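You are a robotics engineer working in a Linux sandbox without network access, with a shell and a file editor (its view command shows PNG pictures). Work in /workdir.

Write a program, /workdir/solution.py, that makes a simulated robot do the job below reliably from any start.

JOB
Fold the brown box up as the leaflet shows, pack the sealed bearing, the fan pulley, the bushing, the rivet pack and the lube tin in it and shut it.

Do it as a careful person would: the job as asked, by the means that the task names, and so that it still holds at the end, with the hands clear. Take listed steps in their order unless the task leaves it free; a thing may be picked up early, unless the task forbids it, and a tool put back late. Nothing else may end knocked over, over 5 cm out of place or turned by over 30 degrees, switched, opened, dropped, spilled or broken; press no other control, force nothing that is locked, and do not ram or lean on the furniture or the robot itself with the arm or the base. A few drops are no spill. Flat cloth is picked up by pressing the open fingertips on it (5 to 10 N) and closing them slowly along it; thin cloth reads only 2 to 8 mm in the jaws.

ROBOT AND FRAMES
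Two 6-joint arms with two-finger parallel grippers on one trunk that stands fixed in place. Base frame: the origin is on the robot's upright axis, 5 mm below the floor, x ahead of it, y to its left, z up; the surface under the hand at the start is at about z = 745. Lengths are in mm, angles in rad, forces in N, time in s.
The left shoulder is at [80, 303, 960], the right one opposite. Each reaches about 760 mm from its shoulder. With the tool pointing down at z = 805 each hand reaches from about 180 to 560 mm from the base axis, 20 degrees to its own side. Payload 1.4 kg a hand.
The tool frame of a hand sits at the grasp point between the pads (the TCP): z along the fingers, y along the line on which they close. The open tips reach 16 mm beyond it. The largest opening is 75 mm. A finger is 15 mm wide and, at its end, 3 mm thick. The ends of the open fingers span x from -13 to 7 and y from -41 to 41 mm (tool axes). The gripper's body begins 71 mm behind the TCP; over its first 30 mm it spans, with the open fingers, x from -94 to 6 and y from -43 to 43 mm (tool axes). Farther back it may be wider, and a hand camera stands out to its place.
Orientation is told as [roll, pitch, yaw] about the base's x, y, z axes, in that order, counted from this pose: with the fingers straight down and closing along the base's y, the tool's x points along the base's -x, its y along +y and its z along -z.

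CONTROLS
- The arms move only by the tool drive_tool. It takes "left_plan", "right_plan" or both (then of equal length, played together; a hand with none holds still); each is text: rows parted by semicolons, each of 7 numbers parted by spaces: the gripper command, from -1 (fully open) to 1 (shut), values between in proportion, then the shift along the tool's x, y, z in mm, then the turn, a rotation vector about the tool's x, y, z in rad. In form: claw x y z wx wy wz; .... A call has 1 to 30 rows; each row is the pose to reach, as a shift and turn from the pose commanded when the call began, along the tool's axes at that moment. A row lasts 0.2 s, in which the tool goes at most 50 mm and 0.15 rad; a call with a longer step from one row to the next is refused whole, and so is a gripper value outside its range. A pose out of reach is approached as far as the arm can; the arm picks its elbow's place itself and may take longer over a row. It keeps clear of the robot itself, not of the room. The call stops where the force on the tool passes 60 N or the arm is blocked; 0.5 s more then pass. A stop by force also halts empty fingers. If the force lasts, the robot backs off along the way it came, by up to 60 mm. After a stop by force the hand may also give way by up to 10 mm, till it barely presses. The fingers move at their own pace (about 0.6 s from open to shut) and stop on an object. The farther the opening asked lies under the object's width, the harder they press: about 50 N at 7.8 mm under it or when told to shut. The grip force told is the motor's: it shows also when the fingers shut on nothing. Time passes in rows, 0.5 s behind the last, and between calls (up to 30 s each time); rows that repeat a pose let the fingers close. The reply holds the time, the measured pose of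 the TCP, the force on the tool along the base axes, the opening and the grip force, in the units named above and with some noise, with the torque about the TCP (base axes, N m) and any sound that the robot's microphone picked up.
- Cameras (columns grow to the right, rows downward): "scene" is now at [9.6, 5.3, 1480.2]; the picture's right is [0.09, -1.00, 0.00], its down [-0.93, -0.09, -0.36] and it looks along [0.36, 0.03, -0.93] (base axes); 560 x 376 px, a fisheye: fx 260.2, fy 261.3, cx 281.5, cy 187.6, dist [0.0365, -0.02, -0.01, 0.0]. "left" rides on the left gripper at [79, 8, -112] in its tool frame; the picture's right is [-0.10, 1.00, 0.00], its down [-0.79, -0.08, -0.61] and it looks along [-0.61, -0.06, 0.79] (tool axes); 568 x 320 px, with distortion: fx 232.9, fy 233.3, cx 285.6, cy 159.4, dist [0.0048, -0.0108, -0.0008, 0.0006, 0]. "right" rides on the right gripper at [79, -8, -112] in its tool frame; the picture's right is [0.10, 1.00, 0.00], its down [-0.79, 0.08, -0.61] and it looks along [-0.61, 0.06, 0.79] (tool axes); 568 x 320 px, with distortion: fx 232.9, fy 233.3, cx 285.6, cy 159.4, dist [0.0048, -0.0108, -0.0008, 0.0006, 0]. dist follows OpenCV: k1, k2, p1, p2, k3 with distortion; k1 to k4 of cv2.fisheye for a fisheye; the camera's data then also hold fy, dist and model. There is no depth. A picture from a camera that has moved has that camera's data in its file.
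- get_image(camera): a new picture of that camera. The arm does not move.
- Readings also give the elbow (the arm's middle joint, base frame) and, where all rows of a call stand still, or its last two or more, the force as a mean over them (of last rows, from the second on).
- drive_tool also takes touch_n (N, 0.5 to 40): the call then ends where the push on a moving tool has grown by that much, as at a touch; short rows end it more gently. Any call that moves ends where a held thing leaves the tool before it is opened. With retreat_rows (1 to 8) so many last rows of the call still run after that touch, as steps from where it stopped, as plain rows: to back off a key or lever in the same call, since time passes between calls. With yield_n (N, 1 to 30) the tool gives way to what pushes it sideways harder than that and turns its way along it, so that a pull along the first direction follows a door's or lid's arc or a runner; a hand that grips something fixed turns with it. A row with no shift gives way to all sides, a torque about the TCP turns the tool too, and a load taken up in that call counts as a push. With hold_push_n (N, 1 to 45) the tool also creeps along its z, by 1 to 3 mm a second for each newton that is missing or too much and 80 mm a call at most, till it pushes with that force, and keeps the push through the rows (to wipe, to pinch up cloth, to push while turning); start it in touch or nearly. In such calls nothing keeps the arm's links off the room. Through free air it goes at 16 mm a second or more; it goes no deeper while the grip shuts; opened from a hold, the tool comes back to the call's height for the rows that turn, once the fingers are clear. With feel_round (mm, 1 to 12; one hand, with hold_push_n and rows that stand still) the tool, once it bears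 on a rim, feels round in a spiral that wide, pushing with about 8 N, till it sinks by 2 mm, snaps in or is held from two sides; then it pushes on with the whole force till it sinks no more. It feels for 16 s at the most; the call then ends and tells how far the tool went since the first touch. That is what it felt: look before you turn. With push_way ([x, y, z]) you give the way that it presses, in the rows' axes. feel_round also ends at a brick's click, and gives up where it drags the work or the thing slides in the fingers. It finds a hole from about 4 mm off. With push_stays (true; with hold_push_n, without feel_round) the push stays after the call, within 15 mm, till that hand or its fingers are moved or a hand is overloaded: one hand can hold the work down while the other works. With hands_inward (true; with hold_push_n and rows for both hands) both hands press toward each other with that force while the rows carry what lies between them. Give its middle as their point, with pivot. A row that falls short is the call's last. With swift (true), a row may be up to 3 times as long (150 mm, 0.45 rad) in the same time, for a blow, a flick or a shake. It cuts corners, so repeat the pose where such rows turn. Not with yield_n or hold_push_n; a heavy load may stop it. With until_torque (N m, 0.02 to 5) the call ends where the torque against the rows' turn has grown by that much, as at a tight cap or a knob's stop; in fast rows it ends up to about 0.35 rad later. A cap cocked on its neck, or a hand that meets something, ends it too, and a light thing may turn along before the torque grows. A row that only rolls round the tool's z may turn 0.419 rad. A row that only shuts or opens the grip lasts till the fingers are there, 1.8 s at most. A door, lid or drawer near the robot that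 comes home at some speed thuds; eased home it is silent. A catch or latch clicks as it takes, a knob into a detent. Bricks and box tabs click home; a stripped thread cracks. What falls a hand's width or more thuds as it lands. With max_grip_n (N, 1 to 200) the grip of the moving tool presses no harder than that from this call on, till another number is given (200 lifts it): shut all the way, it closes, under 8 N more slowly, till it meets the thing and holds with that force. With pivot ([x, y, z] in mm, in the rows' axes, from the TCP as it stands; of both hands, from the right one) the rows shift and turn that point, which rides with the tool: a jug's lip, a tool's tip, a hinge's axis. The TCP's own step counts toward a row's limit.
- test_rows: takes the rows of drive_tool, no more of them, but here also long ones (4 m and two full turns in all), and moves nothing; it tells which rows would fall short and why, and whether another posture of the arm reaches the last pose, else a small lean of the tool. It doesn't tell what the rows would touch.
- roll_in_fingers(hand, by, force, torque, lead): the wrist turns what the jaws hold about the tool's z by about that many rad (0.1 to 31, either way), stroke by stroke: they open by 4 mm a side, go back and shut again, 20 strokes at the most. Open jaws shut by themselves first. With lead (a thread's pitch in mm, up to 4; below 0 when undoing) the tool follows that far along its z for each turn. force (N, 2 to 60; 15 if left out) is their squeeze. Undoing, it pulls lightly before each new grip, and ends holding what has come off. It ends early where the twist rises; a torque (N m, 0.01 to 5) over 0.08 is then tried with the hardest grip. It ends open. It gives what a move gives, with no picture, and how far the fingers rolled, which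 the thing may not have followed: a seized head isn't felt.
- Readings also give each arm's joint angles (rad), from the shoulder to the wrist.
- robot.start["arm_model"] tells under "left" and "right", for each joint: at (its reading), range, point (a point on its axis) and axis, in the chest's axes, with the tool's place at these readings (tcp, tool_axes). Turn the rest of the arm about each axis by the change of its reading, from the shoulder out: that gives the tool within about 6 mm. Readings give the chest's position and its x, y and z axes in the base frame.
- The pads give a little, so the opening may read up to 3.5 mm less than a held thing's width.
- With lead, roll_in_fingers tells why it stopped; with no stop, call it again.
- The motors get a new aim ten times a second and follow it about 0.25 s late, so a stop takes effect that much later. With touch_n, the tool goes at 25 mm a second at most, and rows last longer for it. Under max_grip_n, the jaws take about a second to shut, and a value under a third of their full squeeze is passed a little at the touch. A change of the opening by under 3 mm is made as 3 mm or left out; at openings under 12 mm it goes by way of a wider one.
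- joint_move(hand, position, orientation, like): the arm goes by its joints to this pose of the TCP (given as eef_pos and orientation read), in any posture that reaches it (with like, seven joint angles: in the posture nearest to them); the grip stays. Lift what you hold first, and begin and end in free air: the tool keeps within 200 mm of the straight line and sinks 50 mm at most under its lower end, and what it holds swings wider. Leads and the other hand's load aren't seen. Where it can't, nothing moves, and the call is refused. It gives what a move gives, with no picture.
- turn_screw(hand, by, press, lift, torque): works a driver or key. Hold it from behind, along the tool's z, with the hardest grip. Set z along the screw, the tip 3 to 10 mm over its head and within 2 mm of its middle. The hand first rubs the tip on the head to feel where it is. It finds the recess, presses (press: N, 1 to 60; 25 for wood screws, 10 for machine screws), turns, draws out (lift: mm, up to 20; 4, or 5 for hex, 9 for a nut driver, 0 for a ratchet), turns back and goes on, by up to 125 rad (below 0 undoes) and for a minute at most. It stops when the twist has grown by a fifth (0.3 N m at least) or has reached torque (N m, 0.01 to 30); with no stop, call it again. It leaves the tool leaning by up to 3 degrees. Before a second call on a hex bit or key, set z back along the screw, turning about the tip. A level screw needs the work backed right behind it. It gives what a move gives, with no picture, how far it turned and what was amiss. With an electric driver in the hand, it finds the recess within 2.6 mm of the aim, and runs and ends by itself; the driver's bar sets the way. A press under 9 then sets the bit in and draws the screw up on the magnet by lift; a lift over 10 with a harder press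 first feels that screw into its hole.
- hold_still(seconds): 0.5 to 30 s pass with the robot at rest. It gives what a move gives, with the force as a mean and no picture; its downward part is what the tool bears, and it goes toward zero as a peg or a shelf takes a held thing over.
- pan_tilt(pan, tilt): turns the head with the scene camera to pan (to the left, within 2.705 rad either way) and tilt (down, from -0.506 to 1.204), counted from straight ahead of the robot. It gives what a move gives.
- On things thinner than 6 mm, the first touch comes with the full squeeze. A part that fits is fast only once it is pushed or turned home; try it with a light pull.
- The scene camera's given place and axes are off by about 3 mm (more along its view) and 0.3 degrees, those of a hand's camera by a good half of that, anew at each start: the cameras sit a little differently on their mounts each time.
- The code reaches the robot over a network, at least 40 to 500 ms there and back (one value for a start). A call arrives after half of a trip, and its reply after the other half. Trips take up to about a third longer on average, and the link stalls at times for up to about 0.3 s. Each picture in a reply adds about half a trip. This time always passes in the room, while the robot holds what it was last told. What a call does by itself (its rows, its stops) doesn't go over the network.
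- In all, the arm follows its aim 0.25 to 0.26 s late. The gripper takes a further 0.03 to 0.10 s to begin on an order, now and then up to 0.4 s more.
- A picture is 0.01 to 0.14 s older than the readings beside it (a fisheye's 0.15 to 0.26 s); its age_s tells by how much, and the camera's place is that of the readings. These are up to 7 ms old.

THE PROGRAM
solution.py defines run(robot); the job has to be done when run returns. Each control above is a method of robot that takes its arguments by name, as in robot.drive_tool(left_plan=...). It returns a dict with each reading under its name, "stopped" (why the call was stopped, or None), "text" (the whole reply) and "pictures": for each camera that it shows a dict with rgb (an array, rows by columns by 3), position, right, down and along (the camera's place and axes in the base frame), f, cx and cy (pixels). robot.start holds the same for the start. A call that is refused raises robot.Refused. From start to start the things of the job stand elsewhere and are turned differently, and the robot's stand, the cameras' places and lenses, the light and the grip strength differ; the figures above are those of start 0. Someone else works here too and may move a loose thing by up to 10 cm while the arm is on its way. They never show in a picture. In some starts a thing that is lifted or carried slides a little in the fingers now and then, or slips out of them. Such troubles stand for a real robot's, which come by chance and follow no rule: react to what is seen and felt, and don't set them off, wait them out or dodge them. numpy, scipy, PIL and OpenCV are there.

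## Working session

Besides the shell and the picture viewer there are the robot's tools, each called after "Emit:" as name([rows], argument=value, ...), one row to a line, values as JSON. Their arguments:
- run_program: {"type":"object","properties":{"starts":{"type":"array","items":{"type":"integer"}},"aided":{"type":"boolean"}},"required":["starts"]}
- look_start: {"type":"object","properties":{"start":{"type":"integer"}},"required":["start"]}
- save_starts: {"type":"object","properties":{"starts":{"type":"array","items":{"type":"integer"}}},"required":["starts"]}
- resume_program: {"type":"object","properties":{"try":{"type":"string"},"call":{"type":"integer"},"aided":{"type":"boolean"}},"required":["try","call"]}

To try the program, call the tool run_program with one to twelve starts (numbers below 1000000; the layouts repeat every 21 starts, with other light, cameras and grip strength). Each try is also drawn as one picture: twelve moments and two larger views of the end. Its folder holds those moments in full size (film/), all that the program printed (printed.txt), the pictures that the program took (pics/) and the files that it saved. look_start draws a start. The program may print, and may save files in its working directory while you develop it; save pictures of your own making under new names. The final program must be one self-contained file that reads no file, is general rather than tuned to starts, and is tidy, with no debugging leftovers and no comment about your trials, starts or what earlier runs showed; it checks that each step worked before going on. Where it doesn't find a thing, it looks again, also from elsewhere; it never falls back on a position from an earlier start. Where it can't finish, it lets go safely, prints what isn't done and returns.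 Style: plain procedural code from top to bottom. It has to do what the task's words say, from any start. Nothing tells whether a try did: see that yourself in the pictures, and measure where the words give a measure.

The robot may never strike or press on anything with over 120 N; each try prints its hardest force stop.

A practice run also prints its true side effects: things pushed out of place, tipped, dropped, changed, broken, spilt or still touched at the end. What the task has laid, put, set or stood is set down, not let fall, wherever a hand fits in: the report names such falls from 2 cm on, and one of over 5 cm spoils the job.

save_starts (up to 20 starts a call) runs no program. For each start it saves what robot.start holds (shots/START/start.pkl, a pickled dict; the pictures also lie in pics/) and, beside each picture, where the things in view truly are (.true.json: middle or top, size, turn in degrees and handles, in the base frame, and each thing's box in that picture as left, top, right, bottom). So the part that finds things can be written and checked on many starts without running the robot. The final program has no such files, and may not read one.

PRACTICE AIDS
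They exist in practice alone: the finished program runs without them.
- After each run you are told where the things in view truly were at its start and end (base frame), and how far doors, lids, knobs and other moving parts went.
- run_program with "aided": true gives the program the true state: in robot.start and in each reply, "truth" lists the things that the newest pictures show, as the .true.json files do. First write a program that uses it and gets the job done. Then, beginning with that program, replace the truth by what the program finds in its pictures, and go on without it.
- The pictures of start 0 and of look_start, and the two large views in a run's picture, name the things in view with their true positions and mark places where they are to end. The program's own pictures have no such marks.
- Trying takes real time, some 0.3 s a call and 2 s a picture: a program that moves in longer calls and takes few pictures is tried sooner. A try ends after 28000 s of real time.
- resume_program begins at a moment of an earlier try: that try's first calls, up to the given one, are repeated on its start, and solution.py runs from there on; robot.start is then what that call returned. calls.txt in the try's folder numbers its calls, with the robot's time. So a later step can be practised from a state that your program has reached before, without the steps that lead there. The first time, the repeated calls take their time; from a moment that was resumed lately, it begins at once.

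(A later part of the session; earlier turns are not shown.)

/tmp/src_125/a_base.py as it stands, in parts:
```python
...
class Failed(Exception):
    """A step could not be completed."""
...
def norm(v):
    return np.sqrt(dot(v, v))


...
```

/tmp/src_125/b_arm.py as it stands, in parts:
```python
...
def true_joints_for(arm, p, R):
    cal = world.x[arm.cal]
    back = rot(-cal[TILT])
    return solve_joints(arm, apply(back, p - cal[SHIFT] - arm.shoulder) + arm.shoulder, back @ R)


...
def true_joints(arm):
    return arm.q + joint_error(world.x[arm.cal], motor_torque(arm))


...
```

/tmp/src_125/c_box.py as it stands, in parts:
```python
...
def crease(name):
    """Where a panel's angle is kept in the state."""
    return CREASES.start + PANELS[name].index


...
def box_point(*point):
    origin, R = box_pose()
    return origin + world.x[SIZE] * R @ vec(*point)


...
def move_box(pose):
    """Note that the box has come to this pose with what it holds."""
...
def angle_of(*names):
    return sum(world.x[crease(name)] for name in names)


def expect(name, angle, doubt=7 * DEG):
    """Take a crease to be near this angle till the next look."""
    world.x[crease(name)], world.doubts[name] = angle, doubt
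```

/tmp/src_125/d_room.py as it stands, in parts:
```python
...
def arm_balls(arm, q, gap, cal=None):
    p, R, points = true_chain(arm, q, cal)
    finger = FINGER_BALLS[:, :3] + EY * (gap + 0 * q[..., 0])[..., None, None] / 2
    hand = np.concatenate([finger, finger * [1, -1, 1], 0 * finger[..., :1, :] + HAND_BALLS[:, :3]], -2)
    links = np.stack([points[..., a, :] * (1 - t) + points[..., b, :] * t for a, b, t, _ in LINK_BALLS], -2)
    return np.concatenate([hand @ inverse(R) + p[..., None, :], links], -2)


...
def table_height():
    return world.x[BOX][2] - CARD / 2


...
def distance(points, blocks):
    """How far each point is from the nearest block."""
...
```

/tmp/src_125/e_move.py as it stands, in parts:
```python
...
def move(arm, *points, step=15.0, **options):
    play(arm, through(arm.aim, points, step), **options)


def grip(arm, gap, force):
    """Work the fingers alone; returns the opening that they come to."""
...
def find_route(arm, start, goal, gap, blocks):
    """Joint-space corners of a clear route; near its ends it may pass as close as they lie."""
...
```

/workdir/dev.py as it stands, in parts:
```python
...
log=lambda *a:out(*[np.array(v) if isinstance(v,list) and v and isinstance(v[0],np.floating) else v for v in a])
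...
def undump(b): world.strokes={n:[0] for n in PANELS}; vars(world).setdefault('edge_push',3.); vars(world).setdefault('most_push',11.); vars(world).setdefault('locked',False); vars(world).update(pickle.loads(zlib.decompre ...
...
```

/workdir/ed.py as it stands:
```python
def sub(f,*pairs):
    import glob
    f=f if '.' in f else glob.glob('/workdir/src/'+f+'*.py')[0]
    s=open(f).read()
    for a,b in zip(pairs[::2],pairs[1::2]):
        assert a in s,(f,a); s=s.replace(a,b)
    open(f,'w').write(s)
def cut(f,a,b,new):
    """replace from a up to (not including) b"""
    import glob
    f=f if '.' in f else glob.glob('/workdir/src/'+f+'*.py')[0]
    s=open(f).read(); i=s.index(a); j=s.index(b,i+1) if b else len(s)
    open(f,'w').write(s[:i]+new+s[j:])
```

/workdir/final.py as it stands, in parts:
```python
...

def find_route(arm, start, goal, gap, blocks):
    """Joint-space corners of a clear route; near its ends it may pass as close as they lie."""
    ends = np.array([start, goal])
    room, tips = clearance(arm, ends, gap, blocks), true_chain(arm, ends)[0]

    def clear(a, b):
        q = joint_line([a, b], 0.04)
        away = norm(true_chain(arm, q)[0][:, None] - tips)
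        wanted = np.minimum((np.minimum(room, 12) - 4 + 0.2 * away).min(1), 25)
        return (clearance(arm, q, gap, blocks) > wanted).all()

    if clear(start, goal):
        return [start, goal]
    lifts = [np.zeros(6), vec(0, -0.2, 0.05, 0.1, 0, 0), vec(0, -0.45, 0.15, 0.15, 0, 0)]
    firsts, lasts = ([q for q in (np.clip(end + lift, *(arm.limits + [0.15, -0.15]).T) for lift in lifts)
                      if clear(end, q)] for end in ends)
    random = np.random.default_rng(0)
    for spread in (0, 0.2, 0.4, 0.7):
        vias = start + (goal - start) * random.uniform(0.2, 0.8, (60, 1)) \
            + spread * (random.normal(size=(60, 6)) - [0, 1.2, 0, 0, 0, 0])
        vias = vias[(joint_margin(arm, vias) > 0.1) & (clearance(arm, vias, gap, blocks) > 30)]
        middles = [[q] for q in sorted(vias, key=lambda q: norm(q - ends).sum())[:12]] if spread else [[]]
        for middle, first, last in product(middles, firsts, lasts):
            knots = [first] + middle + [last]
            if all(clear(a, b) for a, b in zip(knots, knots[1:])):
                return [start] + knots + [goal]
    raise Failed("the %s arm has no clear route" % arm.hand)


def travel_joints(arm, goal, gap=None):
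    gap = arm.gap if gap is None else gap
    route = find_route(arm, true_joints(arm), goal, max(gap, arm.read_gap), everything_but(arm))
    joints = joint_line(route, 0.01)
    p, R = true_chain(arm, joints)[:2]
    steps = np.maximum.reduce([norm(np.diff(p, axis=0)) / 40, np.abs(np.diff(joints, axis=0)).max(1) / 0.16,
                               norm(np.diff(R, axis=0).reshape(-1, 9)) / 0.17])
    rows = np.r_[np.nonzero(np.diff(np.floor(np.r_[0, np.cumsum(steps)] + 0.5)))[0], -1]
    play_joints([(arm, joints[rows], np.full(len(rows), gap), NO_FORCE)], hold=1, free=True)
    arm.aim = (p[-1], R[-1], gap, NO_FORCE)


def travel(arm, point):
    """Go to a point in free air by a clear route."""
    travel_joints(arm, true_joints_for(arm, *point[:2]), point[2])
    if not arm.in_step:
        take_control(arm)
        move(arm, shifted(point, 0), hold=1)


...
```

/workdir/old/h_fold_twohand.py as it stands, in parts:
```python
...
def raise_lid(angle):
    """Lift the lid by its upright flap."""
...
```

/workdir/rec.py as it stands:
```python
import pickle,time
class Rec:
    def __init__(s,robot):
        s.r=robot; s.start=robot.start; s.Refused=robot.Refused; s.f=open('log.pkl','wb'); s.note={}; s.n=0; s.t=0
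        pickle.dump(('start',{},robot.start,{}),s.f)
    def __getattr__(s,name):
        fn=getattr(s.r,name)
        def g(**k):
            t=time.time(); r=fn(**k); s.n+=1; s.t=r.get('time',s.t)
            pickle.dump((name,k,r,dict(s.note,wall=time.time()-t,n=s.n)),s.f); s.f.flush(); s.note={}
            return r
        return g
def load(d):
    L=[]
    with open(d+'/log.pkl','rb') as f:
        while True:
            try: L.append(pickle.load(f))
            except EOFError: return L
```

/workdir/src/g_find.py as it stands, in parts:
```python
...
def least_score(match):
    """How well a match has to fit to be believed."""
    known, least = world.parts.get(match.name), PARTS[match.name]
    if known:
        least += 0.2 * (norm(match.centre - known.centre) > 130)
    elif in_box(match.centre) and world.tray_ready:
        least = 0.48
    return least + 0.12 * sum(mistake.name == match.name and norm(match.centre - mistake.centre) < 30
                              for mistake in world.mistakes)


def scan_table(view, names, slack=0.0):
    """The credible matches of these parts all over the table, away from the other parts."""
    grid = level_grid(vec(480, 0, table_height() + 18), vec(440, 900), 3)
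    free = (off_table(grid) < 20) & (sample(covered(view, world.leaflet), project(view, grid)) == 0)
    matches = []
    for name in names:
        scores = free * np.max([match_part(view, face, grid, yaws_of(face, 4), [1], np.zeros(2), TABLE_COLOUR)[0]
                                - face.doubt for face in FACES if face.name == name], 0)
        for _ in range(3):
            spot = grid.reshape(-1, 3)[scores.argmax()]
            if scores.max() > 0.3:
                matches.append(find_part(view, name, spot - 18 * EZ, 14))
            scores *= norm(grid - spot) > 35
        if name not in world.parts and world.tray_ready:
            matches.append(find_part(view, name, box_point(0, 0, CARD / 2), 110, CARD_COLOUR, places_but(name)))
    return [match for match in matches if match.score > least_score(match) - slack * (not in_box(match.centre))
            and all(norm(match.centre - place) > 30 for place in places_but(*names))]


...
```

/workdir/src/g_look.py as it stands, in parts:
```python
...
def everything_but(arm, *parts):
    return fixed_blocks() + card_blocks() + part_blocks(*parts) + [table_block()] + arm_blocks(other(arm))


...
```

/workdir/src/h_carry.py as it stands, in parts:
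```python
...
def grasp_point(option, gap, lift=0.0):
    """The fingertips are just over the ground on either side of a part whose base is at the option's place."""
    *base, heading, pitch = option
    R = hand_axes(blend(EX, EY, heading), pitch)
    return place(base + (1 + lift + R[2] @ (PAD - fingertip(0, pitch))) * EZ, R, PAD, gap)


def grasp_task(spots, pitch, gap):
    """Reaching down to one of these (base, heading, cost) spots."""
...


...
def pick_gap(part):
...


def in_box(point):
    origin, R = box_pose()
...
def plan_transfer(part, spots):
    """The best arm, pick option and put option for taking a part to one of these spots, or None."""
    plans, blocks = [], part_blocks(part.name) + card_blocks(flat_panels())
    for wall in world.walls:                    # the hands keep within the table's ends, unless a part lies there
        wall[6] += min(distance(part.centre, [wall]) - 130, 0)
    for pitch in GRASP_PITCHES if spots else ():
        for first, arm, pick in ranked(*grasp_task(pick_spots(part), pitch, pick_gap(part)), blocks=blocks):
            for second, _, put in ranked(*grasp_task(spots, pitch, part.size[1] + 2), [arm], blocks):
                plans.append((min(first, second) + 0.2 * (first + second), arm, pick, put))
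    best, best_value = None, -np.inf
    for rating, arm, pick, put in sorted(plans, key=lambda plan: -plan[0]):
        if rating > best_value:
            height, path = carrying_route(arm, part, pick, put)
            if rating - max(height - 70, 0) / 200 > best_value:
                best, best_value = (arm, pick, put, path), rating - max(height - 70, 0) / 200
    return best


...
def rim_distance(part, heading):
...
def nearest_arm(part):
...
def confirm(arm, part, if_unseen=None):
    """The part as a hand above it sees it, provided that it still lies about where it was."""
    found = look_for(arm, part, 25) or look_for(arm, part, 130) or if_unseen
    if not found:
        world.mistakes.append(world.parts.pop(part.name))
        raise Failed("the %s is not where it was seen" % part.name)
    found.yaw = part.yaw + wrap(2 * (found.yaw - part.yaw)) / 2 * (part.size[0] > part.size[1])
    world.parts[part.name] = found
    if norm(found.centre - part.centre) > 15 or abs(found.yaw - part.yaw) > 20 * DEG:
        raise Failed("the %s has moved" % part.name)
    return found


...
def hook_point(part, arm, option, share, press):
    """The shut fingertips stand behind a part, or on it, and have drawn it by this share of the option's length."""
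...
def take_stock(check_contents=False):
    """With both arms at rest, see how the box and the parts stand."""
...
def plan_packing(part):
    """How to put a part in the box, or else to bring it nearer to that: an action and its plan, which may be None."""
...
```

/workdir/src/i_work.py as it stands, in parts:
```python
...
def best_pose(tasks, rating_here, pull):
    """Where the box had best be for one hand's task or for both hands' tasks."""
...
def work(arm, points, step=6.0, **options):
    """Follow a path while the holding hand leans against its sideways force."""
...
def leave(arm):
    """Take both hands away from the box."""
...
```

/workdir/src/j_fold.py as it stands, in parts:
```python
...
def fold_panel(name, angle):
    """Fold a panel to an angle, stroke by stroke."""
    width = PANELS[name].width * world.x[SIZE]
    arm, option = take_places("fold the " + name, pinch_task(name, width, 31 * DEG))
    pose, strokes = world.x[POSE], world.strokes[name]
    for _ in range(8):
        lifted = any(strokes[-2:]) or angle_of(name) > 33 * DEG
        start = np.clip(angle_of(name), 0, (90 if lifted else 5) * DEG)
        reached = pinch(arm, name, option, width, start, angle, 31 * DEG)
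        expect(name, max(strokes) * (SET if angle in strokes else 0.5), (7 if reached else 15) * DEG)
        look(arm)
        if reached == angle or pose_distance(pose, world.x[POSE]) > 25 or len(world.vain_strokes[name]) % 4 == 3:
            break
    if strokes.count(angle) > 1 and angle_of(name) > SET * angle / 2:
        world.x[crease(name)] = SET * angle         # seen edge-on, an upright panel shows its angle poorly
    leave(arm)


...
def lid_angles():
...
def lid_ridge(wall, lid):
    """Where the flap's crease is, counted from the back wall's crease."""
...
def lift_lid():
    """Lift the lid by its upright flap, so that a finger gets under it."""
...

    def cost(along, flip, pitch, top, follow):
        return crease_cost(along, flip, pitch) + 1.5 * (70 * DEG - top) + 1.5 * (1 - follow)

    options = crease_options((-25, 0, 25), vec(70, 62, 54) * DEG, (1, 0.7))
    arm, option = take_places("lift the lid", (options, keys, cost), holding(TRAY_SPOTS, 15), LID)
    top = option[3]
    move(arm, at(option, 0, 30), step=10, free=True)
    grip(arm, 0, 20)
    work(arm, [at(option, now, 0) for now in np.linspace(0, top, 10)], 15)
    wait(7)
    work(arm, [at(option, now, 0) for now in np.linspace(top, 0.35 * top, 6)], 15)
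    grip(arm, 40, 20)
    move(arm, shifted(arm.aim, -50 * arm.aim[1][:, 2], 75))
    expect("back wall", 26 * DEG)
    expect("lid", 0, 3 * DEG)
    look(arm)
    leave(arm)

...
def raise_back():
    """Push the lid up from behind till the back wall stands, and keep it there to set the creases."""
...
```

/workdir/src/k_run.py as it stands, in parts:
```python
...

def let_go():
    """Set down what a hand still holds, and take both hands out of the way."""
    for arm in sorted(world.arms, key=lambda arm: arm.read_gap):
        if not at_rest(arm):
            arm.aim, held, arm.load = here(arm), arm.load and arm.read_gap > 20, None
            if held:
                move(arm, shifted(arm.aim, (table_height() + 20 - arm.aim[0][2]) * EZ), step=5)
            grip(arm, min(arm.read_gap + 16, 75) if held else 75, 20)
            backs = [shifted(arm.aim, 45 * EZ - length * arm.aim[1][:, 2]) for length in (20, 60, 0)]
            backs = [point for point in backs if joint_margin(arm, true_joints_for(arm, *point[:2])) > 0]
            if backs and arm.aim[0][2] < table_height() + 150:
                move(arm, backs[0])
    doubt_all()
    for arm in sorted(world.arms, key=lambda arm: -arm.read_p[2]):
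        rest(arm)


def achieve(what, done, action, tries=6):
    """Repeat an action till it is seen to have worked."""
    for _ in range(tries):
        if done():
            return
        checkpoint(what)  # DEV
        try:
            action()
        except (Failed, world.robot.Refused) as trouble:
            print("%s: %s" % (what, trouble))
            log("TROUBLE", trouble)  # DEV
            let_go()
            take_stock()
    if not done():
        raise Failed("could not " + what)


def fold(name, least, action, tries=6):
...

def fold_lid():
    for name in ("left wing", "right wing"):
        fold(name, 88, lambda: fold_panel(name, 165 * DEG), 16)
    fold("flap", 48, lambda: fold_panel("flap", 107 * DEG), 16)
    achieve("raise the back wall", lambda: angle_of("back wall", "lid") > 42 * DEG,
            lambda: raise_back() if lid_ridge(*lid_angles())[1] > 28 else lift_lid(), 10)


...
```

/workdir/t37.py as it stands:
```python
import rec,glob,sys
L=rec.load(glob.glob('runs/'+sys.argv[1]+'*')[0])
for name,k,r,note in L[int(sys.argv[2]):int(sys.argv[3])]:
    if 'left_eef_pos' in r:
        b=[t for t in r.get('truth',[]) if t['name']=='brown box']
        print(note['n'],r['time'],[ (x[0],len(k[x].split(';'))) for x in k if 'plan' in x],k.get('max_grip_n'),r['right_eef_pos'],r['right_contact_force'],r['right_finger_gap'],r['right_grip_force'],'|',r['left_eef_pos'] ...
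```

```bash
cd /workdir && cp -r src /tmp/src_126 && cat > /tmp/e1.py <<'EOF'
import sys; sys.path.insert(0,'/workdir')
from ed import *
sub('e_move','''def find_route(arm, start, goal, gap, blocks):
    """Joint-space corners of a clear route; near its ends it may pass as close as they lie."""
    ends = np.array([start, goal])
''','''def find_route(arm, goal, gap):
    """Joint-space corners of a clear route, or None; near its ends it may pass as close as they lie."""
    start, blocks, gap = true_joints(arm), everything_but(arm), max(gap, arm.read_gap)
    ends = np.array([start, goal])
''','''                return [start] + knots + [goal]
    raise Failed("the %s arm has no clear route" % arm.hand)
''','''                return [start] + knots + [goal]
    return None
''','''    route = find_route(arm, true_joints(arm), goal, max(gap, arm.read_gap), everything_but(arm))
''','''    route = find_route(arm, goal, gap)
    if not route:
        raise Failed("the %s arm has no clear route" % arm.hand)
''','''def travel(arm, point):''','''def can_travel(arm, point):
    return bool(find_route(arm, true_joints_for(arm, *point[:2]), point[2]))


def travel(arm, point):''')
sub('h_carry','''            if rating - max(height - 70, 0) / 200 > best_value:
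                best, best_value = (arm, pick, put, path), rating - max(height - 70, 0) / 200
''','''            value = rating - max(height - 70, 0) / 200
            if value > best_value and can_travel(arm, grasp_point(pick, pick_gap(part), 65)):
                best, best_value = (arm, pick, put, path), value
''','''        world.mistakes.append(world.parts.pop(part.name))
''','''        world.mistakes.append(world.parts.pop(part.name))
        world.packed.discard(part.name)
''')
sub('g_find','''    elif in_box(match.centre) and world.tray_ready:
        least = 0.48
''','',' - slack * (not in_box(match.centre))',' - slack')
sub('k_run','''def achieve(what''','''def start_afresh():
    """Clear the hands and see how things stand, which may itself take more than one go."""
    for last in (False, False, True):
        try:
            let_go()
            return take_stock()
        except (Failed, world.robot.Refused):
            if last:
                raise


def achieve(what''','''            let_go()
            take_stock()
    if not''','''            start_afresh()
    if not''','''def fold_lid():''','''def raise_lid():
    if lid_ridge(*lid_angles())[1] > 28:
        raise_back()
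    else:
        fold("flap", 45, lambda: fold_panel("flap", 107 * DEG), 16)
        lift_lid()


def fold_lid():''','''    fold("flap", 48, lambda: fold_panel("flap", 107 * DEG), 16)
    achieve("raise the back wall", lambda: angle_of("back wall", "lid") > 42 * DEG,
            lambda: raise_back() if lid_ridge(*lid_angles())[1] > 28 else lift_lid(), 10)
''','''    achieve("raise the back wall", lambda: angle_of("back wall", "lid") > 42 * DEG, raise_lid, 10)
''')
sub('j_fold','''    if strokes.count(angle) > 1 and angle_of(name) > SET * angle / 2:
        world.x[crease(name)] = SET * angle         # seen edge-on, an upright panel shows its angle poorly
    leave(arm)
''','''    expect(name, angle_of(name), 11 * DEG)
    leave(arm)
    if strokes.count(angle) > 1 and angle_of(name) > 0.7 * SET * angle:
        world.x[crease(name)] = SET * angle         # seen edge-on, an upright panel shows its angle poorly
''','''    grip(arm, 0, 20)
    work(arm, [at(option, now, 0) for now in np.linspace(0, top, 10)], 15)
''','''    if grip(arm, 0, 20) < 1:
        expect("flap", flap / 2)
        raise Failed("the fingers missed the flap")
    work(arm, [at(option, now, 0) for now in np.linspace(0, top, 10)], 15)
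''')
EOF
./py /tmp/e1.py; grep -n "find_route" src/*.py; grep -n "^PARTS" -A2 src/*.py; grep -n "def expect" -A6 src/*.py; sed -n '/def restore/,/^def [a-z]*(/p' dev.py | head -30; grep -nE "^##|drag|TROUBLE" runs/126_start232/log.txt | tail -32 | head -8;  grep -nE "^##|drag|TROUBLE|hook" runs/126_start235/log.txt | tail -8;  grep -nE "^##|drag|TROUBLE|hook" runs/126_start241/log.txt | cut -c1-200| tail -8
```

```text
src/e_move.py:180:def find_route(arm, goal, gap):
src/e_move.py:212:    route = find_route(arm, goal, gap)
src/e_move.py:225:    return bool(find_route(arm, true_joints_for(arm, *point[:2]), point[2]))
src/g_find.py:102:PARTS = {"sealed bearing": 0.5, "fan pulley": 0.58, "bushing": 0.58, "rivet pack": 0.52, "lube tin": 0.56}
src/g_find.py-103-
src/g_find.py-104-
src/c_box.py:109:def expect(name, angle, doubt=7 * DEG):
src/c_box.py-110-    """Take a crease to be near this angle till the next look."""
src/c_box.py-111-    world.x[crease(name)], world.doubts[name] = angle, doubt
src/c_box.py-112-
src/c_box.py-113-
def restore(rb,run,n):
    undump(open(glob.glob(f'{D}/runs/{run}*/ck_{n}.pkl')[0],'rb').read()); world.robot=rb; rb.n=n
    if not hasattr(world,'vain_strokes'): world.vain_strokes={k:[] for k in PANELS}
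def snapshot(): return {'world':dump()}
def restore_at(rb,run,n):
    """the world at any call of an earlier run"""
    import rec
    for name,k,r,note in rec.load(glob.glob(D+'/runs/'+run+'*')[0])[1:]:
        if note['n']>n: break
        if 'world' in note: undump(note['world'])
        for arm in getattr(world,'arms',[]):
            if 'left_eef_pos' in r: read_arm(arm,r)
            if arm.hand+'_plan' in k:
                row=np.array(k[arm.hand+'_plan'].split(';')[-1].split(),float); p,R=chain(arm,arm.command)[:2]
                arm.command=solve_joints(arm,p+R@row[1:4],R@rot(row[4:])); arm.gap=37.5*(1-row[0])
    world.robot=rb; rb.n=n; world.last=rb.start
    for arm in world.arms: arm.aim=here(arm)
def tips(a,tag=''):
164:## 635 pack the bushing t1366
177:## 659 pack the sealed bearing t1408
189:## 684 pack the rivet pack t1457
200:## 707 pack the fan pulley t1497
203:TROUBLE the left arm has no clear route
205:## 710 pack the fan pulley t1497
208:TROUBLE the left arm has no clear route
210:## 713 pack the fan pulley t1497
196:## 756 pack the fan pulley t1557
208:## 787 pack the sealed bearing t1613
221:## 815 pack the lube tin t1665
222:drag lube tin l [120. 1.8 1. 0.8 1. ]
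224: hook tip -232,123,18 F -2,1,9 Fl=60
225:## 823 pack the lube tin t1689
230:TROUBLE the lube tin is not where it was seen
232:## 870 end t1801
226:## 1005 pack the bushing t2200
238:TROUBLE the jaws did not get the bushing
240:## 1022 pack the bushing t2232
251:## 1046 pack the rivet pack t2276
252:drag rivet pack r [120. 4.5 1.2 -1.3 1. ]
254: hook tip 317,85,20 F 0,0,10 
256:TROUBLE a move was cut short: stopped in row 11 (right hand): the force on the tool passed its limit at 77 N (the readings are from after the stop); the commanded pose is now the measured one
259:## 1057 end t2309
```

```bash
cd /workdir && cat > t46.py <<'EOF'
import dev,sys,time
from dev import *
dev.LOGF=open('/dev/null','w')
for a in sys.argv[1:]:
    run,n=a.split(':'); undump(open(glob.glob(f'runs/{run}*/ck_{n}.pkl')[0],'rb').read())
    what=[l for l in open(glob.glob(f'runs/{run}*/log.txt')[0]) if l.startswith('## %s '%n)][0]
    name=[k for k in PARTS if k in what][0]; part=world.parts[name]; t=time.time()
    act,plan=plan_packing(part)
    print(a,name,part.centre.round(),'box',(world.x[POSE]*[1,1,1/DEG]).round(),'dist',norm((part.centre-nearest_arm(part).shoulder)[:2]).round(),act.__name__,plan and (plan[0].hand,vec(*plan[1]).round(2)),'%.1fs'%(time.time()-t))
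    if act is drag and plan:
        arm,o=plan
        for s in (0,.5,1):
            P=hook_point(part,arm,o,s,4); q=true_joints_for(arm,*P[:2]); b=arm_balls(arm,q,0.)
            print('  q',q.round(2),'low',np.sort((b[:,2]-BALL_RADII-table_height())[FINGER_COUNT:])[:3].round(),'fingers',(b[:,2]-BALL_RADII-table_height())[:FINGER_COUNT].min().round())
EOF
./py t46.py 126_start232:707 126_start235:815 126_start241:1046; grep -h "^drag" -A2 runs/12[2-6]*/log.txt | cut -c1-110 | grep -v "^--" | head -60; ./py t37.py 126_start241 1049 1057 | cut -c1-220
```

```text
126_start232:707 fan pulley [ 225. -194.  745.] box [422. 103. 202.] dist 196.0 transfer ('left', array([ 225. , -194.5,  737.1,    2.4,   -0.4])) 0.8s
126_start235:815 lube tin [712.  33. 755.] box [452. 103. 193.] dist 705.0 drag ('left', array([120. ,   1.8,   1. ,   0.8,   1. ])) 0.8s
  q [ 0.5  1.3  1.  -0.1  1.6 -0.8] low [21. 56. 60.] fingers 21.0
  q [ 0.4  1.1  1.3 -0.3  1.6 -0.8] low [21. 56. 60.] fingers 21.0
  q [ 0.3  1.   1.5 -0.4  1.5 -0.8] low [21. 56. 60.] fingers 21.0
126_start241:1046 rivet pack [776. -84. 763.] box [ 459. -158.   -3.] dist 748.0 drag ('right', array([120. ,   4.5,   1.2,  -1.3,   1. ])) 0.7s
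  q [ 0.4  1.6  0.6 -0.3  1.6 -1.3] low [22. 24. 30.] fingers 20.0
  q [ 0.3  1.4  1.1 -0.5  1.6 -1.3] low [22. 24. 30.] fingers 20.0
  q [ 0.2  1.3  1.3 -0.6  1.5 -1.3] low [22. 24. 30.] fingers 20.0
drag lube tin l [120. 1.6 1. 0.8 1. ]
see lube tin 0.43 [-6.5 10. ] 46.0 err [-15. 10.]
 hook tip -225,121,19 F -1,1,12 
drag lube tin l [45. 3.9 0.9 1.3 0. ]
see lube tin 0.60 [-2.5 10. ] 46.0 err [-14. 10.]
 hook tip -290,-20,10 F 1,-1,4 
drag lube tin l [45. 2.4 0.7 -1.7 0. ]
see lube tin 0.62 [-2.5 0. ] 50.0 err [-11. -2.]
 hook tip -249,57,7 F 0,-1,4 
drag bushing r [45. 3.9 0.9 1.7 0. ]
see bushing 0.79 [0. -1.] 38.0 err [4. 5.]
 hook tip 270,87,8 F 1,0,5 B=42 Lid=10 T=83 box=(447,-60,748,-13,0)
drag bushing r [45. 2.6 0.7 1.3 0. ]
see bushing 0.65 [-1. 1.] 38.0 err [5. 6.]
 hook tip 261,4,-3 F -3,0,5 F=90
drag rivet pack r [120. 4.5 0.9 1.7 0. ]
see rivet pack 0.23 [-11.5 14. ] 40.0 err [-11. 13.]
see rivet pack 0.23 [-11.5 14. ] 40.0 err [-11. 13.]
drag fan pulley r [120. 4.5 0.9 -0.8 1. ]
see fan pulley 0.50 [3. 2.5] 52.0 err [0. 8.]
 hook tip 216,165,17 F -3,-4,13 box=(428,-110,747,-23,0)
drag lube tin l [120. 2.9 1. -0.8 1. ]
see lube tin 0.42 [-1.5 0. ] 46.0 err [0. 1.]
 hook tip 183,387,20 F 1,0,12 box=(424,-98,733,-23,0)
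drag rivet pack l [120. 3.4 0.7 0. 0. ]
see rivet pack 0.16 [11.5 -12.5] 37.0 err [13. -11.]
see rivet pack 0.18 [28. 4.] 37.0 err [30. 6.]
drag lube tin l [120. 3.7 1. 1.3 0. ]
see lube tin 0.66 [1.5 -2.5] 46.0 err [8. -3.]
 hook tip 85,631,12 F -2,-2,5 
drag fan pulley r [120. 4.2 1.1 1.3 0. ]
see fan pulley 0.64 [-1. -1.] 56.0 err [5. -2.]
 hook tip 366,36,9 F 0,0,4 
drag rivet pack l [120. 2.9 0.9 -0.8 0. ]
see rivet pack 0.64 [0. -2.5] 37.0 err [-2. -4.]
 hook tip 132,362,8 F 0,-1,4 
drag lube tin l [120. 1.8 1. 0.8 1. ]
see lube tin 0.43 [-4.5 7. ] 50.0 err [-6. 6.]
 hook tip -232,123,18 F -2,1,9 Fl=60
drag rivet pack r [120. 4.5 1.2 -1.3 1. ]
see rivet pack 0.72 [5. -5.5] 37.0 err [-8. -1.]
 hook tip 317,85,20 F 0,0,10 
drag lube tin l [120. 2.6 1.1 -1.3 0. ]
see lube tin 0.60 [-4.5 2.5] 46.0 err [2. 4.]
 hook tip 225,324,14 F 0,1,4 box=(373,-220,742,-22,0)
drag rivet pack l [120. 2.9 1.2 -1.3 0. ]
see rivet pack 0.59 [-2. -3.5] 37.0 err [-4. -2.]
 hook tip 236,371,16 F 0,-1,5 
drag rivet pack l [120. 2.9 0.9 -0.8 0. ]
see rivet pack 0.57 [-2.5 -5. ] 37.0 err [-4. -2.]
 hook tip 127,355,9 F 0,0,3 
1049 2293.2 [('r', 13)] 20 [766.2, -90.4, 767.4] [-0.1, 0.3, 9.6] 0.0 0.1 | [201.1, 324.1, 963.3] [2.0, -0.4, 1.6] ([464.0, -158.0], -2.0)
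1050 2296.6 [('r', 30)] None [757.8, -129.6, 752.6] [11.6, 1.6, -3.0] 0.0 0.1 | [201.5, 323.5, 963.3] [-0.7, -0.3, 0.7] ([464.0, -158.0], -2.0)
1051 2298.3 [] None [758.5, -129.5, 752.4] [-4.3, -3.0, 3.0] 0.0 0.1 | [201.5, 323.5, 963.3] [0.4, -0.6, 0.5] ([464.0, -158.0], -2.0)
1052 2300.1 [('r', 5)] 20 [773.1, -141.2, 781.2] [-6.5, -6.2, 12.3] 73.9 0.1 | [201.5, 323.5, 963.3] [0.1, -0.1, 0.7] ([464.0, -158.0], -2.0)
1053 2302.2 [('r', 4)] None [773.7, -145.0, 782.6] [16.0, 1.4, -4.1] 74.6 0.1 | [201.2, 323.1, 963.2] [0.5, -0.2, 0.1] ([464.0, -158.0], -2.0)
1054 2304.0 [] None [774.8, -145.6, 781.8] [7.4, -0.8, -1.1] 74.2 0.0 | [201.2, 323.1, 963.2] [0.0, 0.3, -0.7] ([464.0, -158.0], -2.0)
1055 2305.8 [('r', 5)] 20 [774.9, -145.7, 781.7] [7.4, -0.5, -0.4] 74.2 0.0 | [201.2, 323.1, 963.2] [-0.6, 0.5, -0.1] ([464.0, -158.0], -2.0)
1056 2308.0 [('r', 4)] None [775.8, -148.8, 781.1] [8.6, 0.6, -1.8] 74.2 0.0 | [201.2, 323.1, 963.2] [0.2, -0.3, 0.6] ([464.0, -158.0], -2.0)
```

```bash
cd /workdir && cat > /tmp/a.py <<'EOF'
import sys; sys.path.insert(0,'/workdir')
import rec,numpy as np
for name,k,r,note in rec.load('runs/126_start241')[1:]:
    if 1049<=note['n']<=1056:
        print(note['n'],name,r.get('right_joint angles'),r.get('right_orientation'),r.get('right_wrist_torque'),(r['stopped'] or '')[:250])
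        if note['n'] in(1050,1053): print('   ',[np.round(np.array(x.split(),float),2).tolist() for x in k['right_plan'].split(';')[:12:(2 if note['n']==1050 else 1)]])
EOF
./py /tmp/a.py; ls runs/126_start241/film | tail -4
```

```text
1049 drive_tool [0.363, 1.59, 0.0, 0.553, -0.171, 1.649, -1.25] [-1.155, -0.265, 1.734] [-0.01, -0.18, -0.01] 
1050 drive_tool [0.272, 1.461, 0.0, 0.89, -0.419, 1.482, -1.047] [-1.154, -0.517, 1.721] [0.93, 0.99, 0.21] stopped in row 11 (right hand): the force on the tool passed its limit at 77 N (the readings are from after the stop); the commanded pose is now the measured one
    [[1.0, 22.41, -20.22, -9.21, 0.04, 0.04, 0.0], [1.0, 47.3, -23.99, -16.97, 0.05, 0.06, 0.02], [1.0, 58.99, -21.21, -23.06, 0.05, 0.06, 0.03], [1.0, 70.6, -18.45, -29.02, 0.05, 0.06, 0.03], [1.0, 82.13, -15.71, -34.89, 0.04, 0.06, 0.04], [1.0, 93.6, -12.98, -40.68, 0.04, 0.06, 0.05]]
1051 hold_still [0.272, 1.463, 0.0, 0.873, -0.389, 1.482, -1.045] [-1.136, -0.519, 1.712] [1.11, 0.85, 0.36] 
1052 drive_tool [0.25, 1.442, 0.0, 0.843, -0.389, 1.471, -1.08] [-1.201, -0.494, 1.743] [0.62, 2.18, 0.93] 
1053 drive_tool [0.236, 1.436, 0.0, 0.857, -0.412, 1.443, -1.021] [-1.206, -0.56, 1.74] [0.23, 1.08, 0.19] stopped in row 4 (right hand): the force on the tool passed its limit at 86 N (the readings are from after the stop); the commanded pose is now the measured one
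    [[-1.0, -11.96, -24.7, -13.94, 0.0, -0.02, 0.13], [-1.0, -15.89, -33.92, -23.05, 0.0, -0.02, 0.13], [-1.0, -18.15, -43.76, -31.6, -0.01, -0.04, 0.14], [-1.0, -22.13, -52.92, -40.7, -0.01, -0.04, 0.14]]
1054 hold_still [0.234, 1.44, 0.0, 0.831, -0.375, 1.438, -1.005] [-1.183, -0.574, 1.726] [0.35, 1.35, 0.36] 
1055 drive_tool [0.232, 1.442, 0.0, 0.827, -0.372, 1.438, -1.002] [-1.182, -0.577, 1.722] [0.36, 1.46, 0.32] 
1056 drive_tool [0.222, 1.443, 0.0, 0.82, -0.368, 1.419, -0.962] [-1.171, -0.621, 1.714] [0.17, 1.21, 0.19] stopped in row 4 (right hand): the force on the tool passed its limit at 78 N (the readings are from after the stop); the commanded pose is now the measured one
08_2085s.png
09_2166s.png
10_2260s.png
11_2310s.png
```

View /workdir/runs/126_start241/film/11_2310s.png

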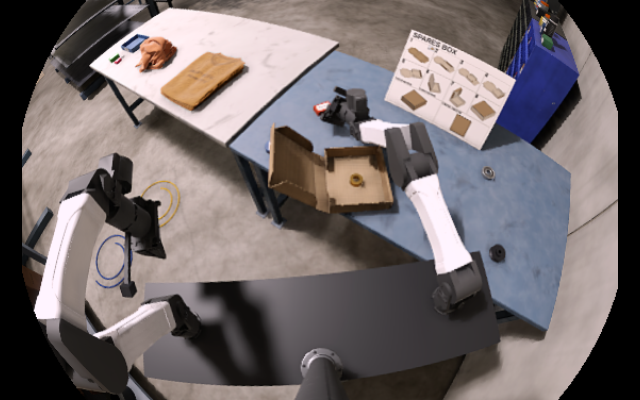

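```bash
cd /workdir && cat > /tmp/a.py <<'EOF'
import sys; sys.path.insert(0,'/workdir')
import rec,dev
from dev import *
undump(open('runs/126_start241/ck_1057.pkl','rb').read()); arm=world.arms[1]
b=arm_balls(arm,true_joints(arm),arm.read_gap)
print(table_height(),[np.round(x,2) for x in world.leaflet])
for c,r,d in list(zip(b,BALL_RADII,distance(b,world.leaflet)-BALL_RADII))[FINGER_COUNT-10:]: print(c.round(),r,round(d),round(c[2]-r-table_height()))
L=rec.load('runs/126_start241')
print({t['name']:t for x in L[1:] for t in x[2].get('truth',[]) if not any(p in t['name'] for p in list(PARTS)+['box'])})
EOF
./py /tmp/a.py; grep -n "def find_furniture" -A42 src/*.py | cut -d- -f3-
```

```text
752.3112969925845 [array([ 760.6, -551.9,  878.8,  153. ,  222. ,    3. ,    0. ,    0.4,    0.6,   -0.6,   -0.4,    0.8,    0.5,    0.8,    0. ,    0.6]), array([ 801.2, -586. ,  803.8,   70. ,  215. ,   50. ,    0. ,    0.8,    0.6,    0. ,   -0.6,    0.8,    0. ,    0. ,    0. ,    1. ])]
[677. -82. 812.] 13.0 281 47
[ 799. -161.  808.] 5.0 170 51
[ 784. -170.  817.] 6.0 168 59
[ 779. -154.  830.] 6.0 188 72
[ 764. -178.  829.] 9.0 169 68
[ 762. -162.  841.] 9.0 188 80
[ 756. -146.  855.] 9.0 209 94
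[ 743. -189.  847.] 13.0 173 81
[ 739. -159.  869.] 13.0 209 104
[ 729. -133.  892.] 13.0 245 127
[ 703. -181.  838.] 20.0 191 66
[ 680. -158.  803.] 20.0 212 30
[ 699. -156.  856.] 20.0 218 84
[ 676. -133.  821.] 20.0 236 49
[ 695. -131.  875.] 20.0 246 102
[ 672. -109.  839.] 20.0 262 67
[ 659. -157.  849.] 35.0 225 62
[ 663. -203.  817.] 18.0 200 47
[ 668. -232.  796.] 14.0 177 30
[ 677. -262.  771.] 26.0 135 -7
[ 620. -174.  864.] 38.0 244 74
[ 639. -169.  919.] 38.0 260 128
[ 596. -179.  904.] 40.0 273 111
[ 552. -189.  888.] 42.0 289 94
[ 497. -201.  916.] 48.0 326 115
[ 441. -213.  943.] 55.0 362 136
[ 386. -225.  970.] 55.0 406 163
[ 330. -237.  998.] 55.0 449 190
[ 228. -259.  985.] 50.0 506 182
{'leaflet': {'name': 'leaflet', 'centre': [767.0, -563.0, 880.0], 'size': [420.0, 193.0, 265.0], 'yaw': -130.0, 'tilt': 0, 'foot_top_z': [748.0, 1013.0]}}
src/g_find.py:63:def find_furniture(grid, warmth, red, seen):
    """Find the table by the colour around the blank, and the leaflet that stands on it."""
    origin, R = box_pose()
    light = red / np.median(red[seen & (np.abs(warmth) < 0.03)])
    bare = (warmth < 0.07) & (light > 0.33) & (light < 1.4) | on_blank((grid - origin) @ R)
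    pale = ~bare & (light > 1)

    x, y, _ = np.moveaxis(level_grid(0, 260, 4), -1, 0)
    pattern = (np.abs(y) < 210) * (x >= 0) * (x < 70) * 2.0 - (np.abs(y) < 250) * (x > -24) * (x < 70)
    score, foot, yaw = best_match(grid, (1.0 * pale - bare) * seen, pattern - pattern.sum() / np.abs(pattern).sum()
                                  * np.abs(pattern), np.arange(-70, 71, 2) * DEG)
    R = turn(EZ, yaw)
    world.leaflet = [block(foot + R @ vec(87, 0, 125), (153, 222, 3), R @ turn(EY, -55 * DEG)),
                     block(foot + R @ vec(140, 0, 50), (70, 215, 50), R)] if score > 0.65 else []

    front = seen & ~(pale & (np.abs((grid - foot) @ R[:, 1]) < 300) & ((grid - foot) @ R[:, 0] > -10))
    points, votes, fits = grid[front], np.where(bare[front], 1.0, -1.0), []
    for yaw in np.arange(-60, 61) * DEG:
        x, y, _ = (points @ turn(EZ, yaw)).T
        middle = origin @ turn(EZ, yaw)
        _, right, left = best_span(y, votes * (np.abs(x - middle[0]) < 150))
        _, near, far = best_span(x, votes * (y > right) * (y < left))
        total, right, left = best_span(y, votes * (x > near) * (x < far))
        fits.append((total * (left - right > far - near), yaw, near, far, right, left))
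    _, yaw, near, far, right, left = max(fits)
    near += 12                                  # the head also sees the face of the near edge
    log("leaflet %.2f" % score, foot[:2], "table", round(yaw / DEG), near, far - near, right, left - right)  # DEV
    R = turn(EZ, yaw)
    world.table = block(R @ vec((near + far) / 2, (right + left) / 2, table_height()),
                        ((far - near) / 2, (left - right) / 2, 0.1), R)
    walls = [block(R @ vec(500, end, 1000), (1500, 200, 1000), R) for end in (right - 210, left + 210)]
    world.walls = [wall for wall in walls
                   if all(clearance(arm, REST_JOINTS, 75.0, [wall]) > 20 for arm in world.arms)]


# ---------------------------------------------------------------- finding the parts

TABLE_COLOUR, CARD_COLOUR = (105, 120, 140), (150, 115, 75)
# The parts, each with the least score of a match.
PARTS = {"sealed bearing": 0.5, "fan pulley": 0.58, "bushing": 0.58, "rivet pack": 0.52, "lube tin": 0.56}


def part_face(name, size, side, *layers, doubt=0.0):
```

```bash
cd /workdir && ./py -c "
from ed import *
sub('h_carry','+ 0.6 * on_top','+ 1.2 * on_top','''    start = part.size[2] * EZ if on_top else 5 * EZ - (rim_distance(part, heading) + 12 + 8 * np.cos(tilt)) * way
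''','''    rim = rim_distance(part, heading)
    start = part.size[2] * EZ - 0.4 * rim * way if on_top else 5 * EZ - (rim + 12 + 8 * np.cos(tilt)) * way
''')
sub('k_run','move(arm, backs[0])','move(arm, backs[0], step=6)')
"; A=$(for d in runs/12[2-6]*; do grep -B1 -E "^drag .* 1\. ?\]" $d/log.txt | grep "^##" | awk -v d=${d#runs/} '{print d":"$2}'; done); echo $A; ./py t46.py $A | grep -v "^  q"
```

```text
125_start214:872 125_start223:988 125_start230:689 126_start235:815 126_start241:1046
125_start214:872 lube tin [706.  34. 759.] box [453. 108. 192.] dist 698.0 drag ('left', array([120. ,   1.8,   1. ,   0.8,   1. ])) 0.7s
125_start223:988 fan pulley [688. -45. 755.] box [ 428. -108.  -23.] dist 678.0 drag None 0.8s
125_start230:689 lube tin [744. 183. 741.] box [ 425. -100.  -23.] dist 695.0 drag ('left', array([120. ,   1.8,   1. ,  -1.3,   0. ])) 0.5s
126_start235:815 lube tin [712.  33. 755.] box [452. 103. 193.] dist 705.0 drag ('left', array([120. ,   1.8,   1. ,   0.8,   1. ])) 0.8s
126_start241:1046 rivet pack [776. -84. 763.] box [ 459. -158.   -3.] dist 748.0 drag ('right', array([120. ,   4.7,   1.2,   1.8,   1. ])) 0.6s
```

```bash
cd /workdir && ./py -c "
from ed import *
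sub('k_run','''def pack(name):''','''def packing_ease(name):
    action, plan = plan_packing(world.parts[name])
    drawn_by_top = plan and action is drag and plan[1][-1]
    return 0.3 if drawn_by_top else GOOD_RATING * bool(plan)


def pack(name):''','''    if not plan_packing(world.parts[name])[1]:
''','''    if packing_ease(name) < GOOD_RATING:
''','lambda: GOOD_RATING * bool(plan_packing(world.parts[name])[1]))','lambda: packing_ease(name))')
sub('h_carry','0.4 * rim','0.3 * rim')
"; cat >> t46.py <<'EOF'
    if packing_ease(name)<GOOD_RATING:
        t=time.time(); middle = [(box_point(0, 0, CARD / 2), heading, 0) for heading in HEADINGS]
        pose=best_pose([grasp_task(middle, 15 * DEG, 60)], lambda: packing_ease(name),1.0); move_box(pose); act,plan=plan_packing(part)
        print('   ->',(pose*[1,1,1/DEG]).round(),act.__name__,plan and (plan[0].hand,vec(*plan[1]).round(2)),'%.1fs'%(time.time()-t))
EOF
./py t46.py 125_start214:872 125_start223:988 126_start235:815 126_start241:1046 | grep -v "^  q"
```

```text
125_start214:872 lube tin [706.  34. 759.] box [453. 108. 192.] dist 698.0 drag ('left', array([120. ,   1.8,   1. ,   0.8,   1. ])) 0.8s
   -> [425.  20. 193.] drag ('left', array([120. ,   2.1,   1. ,  -1.8,   0. ])) 3.7s
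125_start223:988 fan pulley [688. -45. 755.] box [ 428. -108.  -23.] dist 678.0 drag None 0.8s
   -> [400. -20. -23.] drag ('right', array([120. ,   3.7,   1. ,   1.8,   0. ])) 3.0s
126_start235:815 lube tin [712.  33. 755.] box [452. 103. 193.] dist 705.0 drag ('left', array([120. ,   1.8,   1. ,   0.8,   1. ])) 0.7s
   -> [425. -20. 203.] drag ('left', array([120. ,   1.8,   1. ,  -1.8,   0. ])) 5.2s
126_start241:1046 rivet pack [776. -84. 763.] box [ 459. -158.   -3.] dist 748.0 drag ('right', array([120. ,   4.5,   1.2,   1.8,   1. ])) 0.7s
   -> [ 459. -158.   -3.] drag ('right', array([120. ,   4.5,   1.2,   1.8,   1. ])) 20.1s
```

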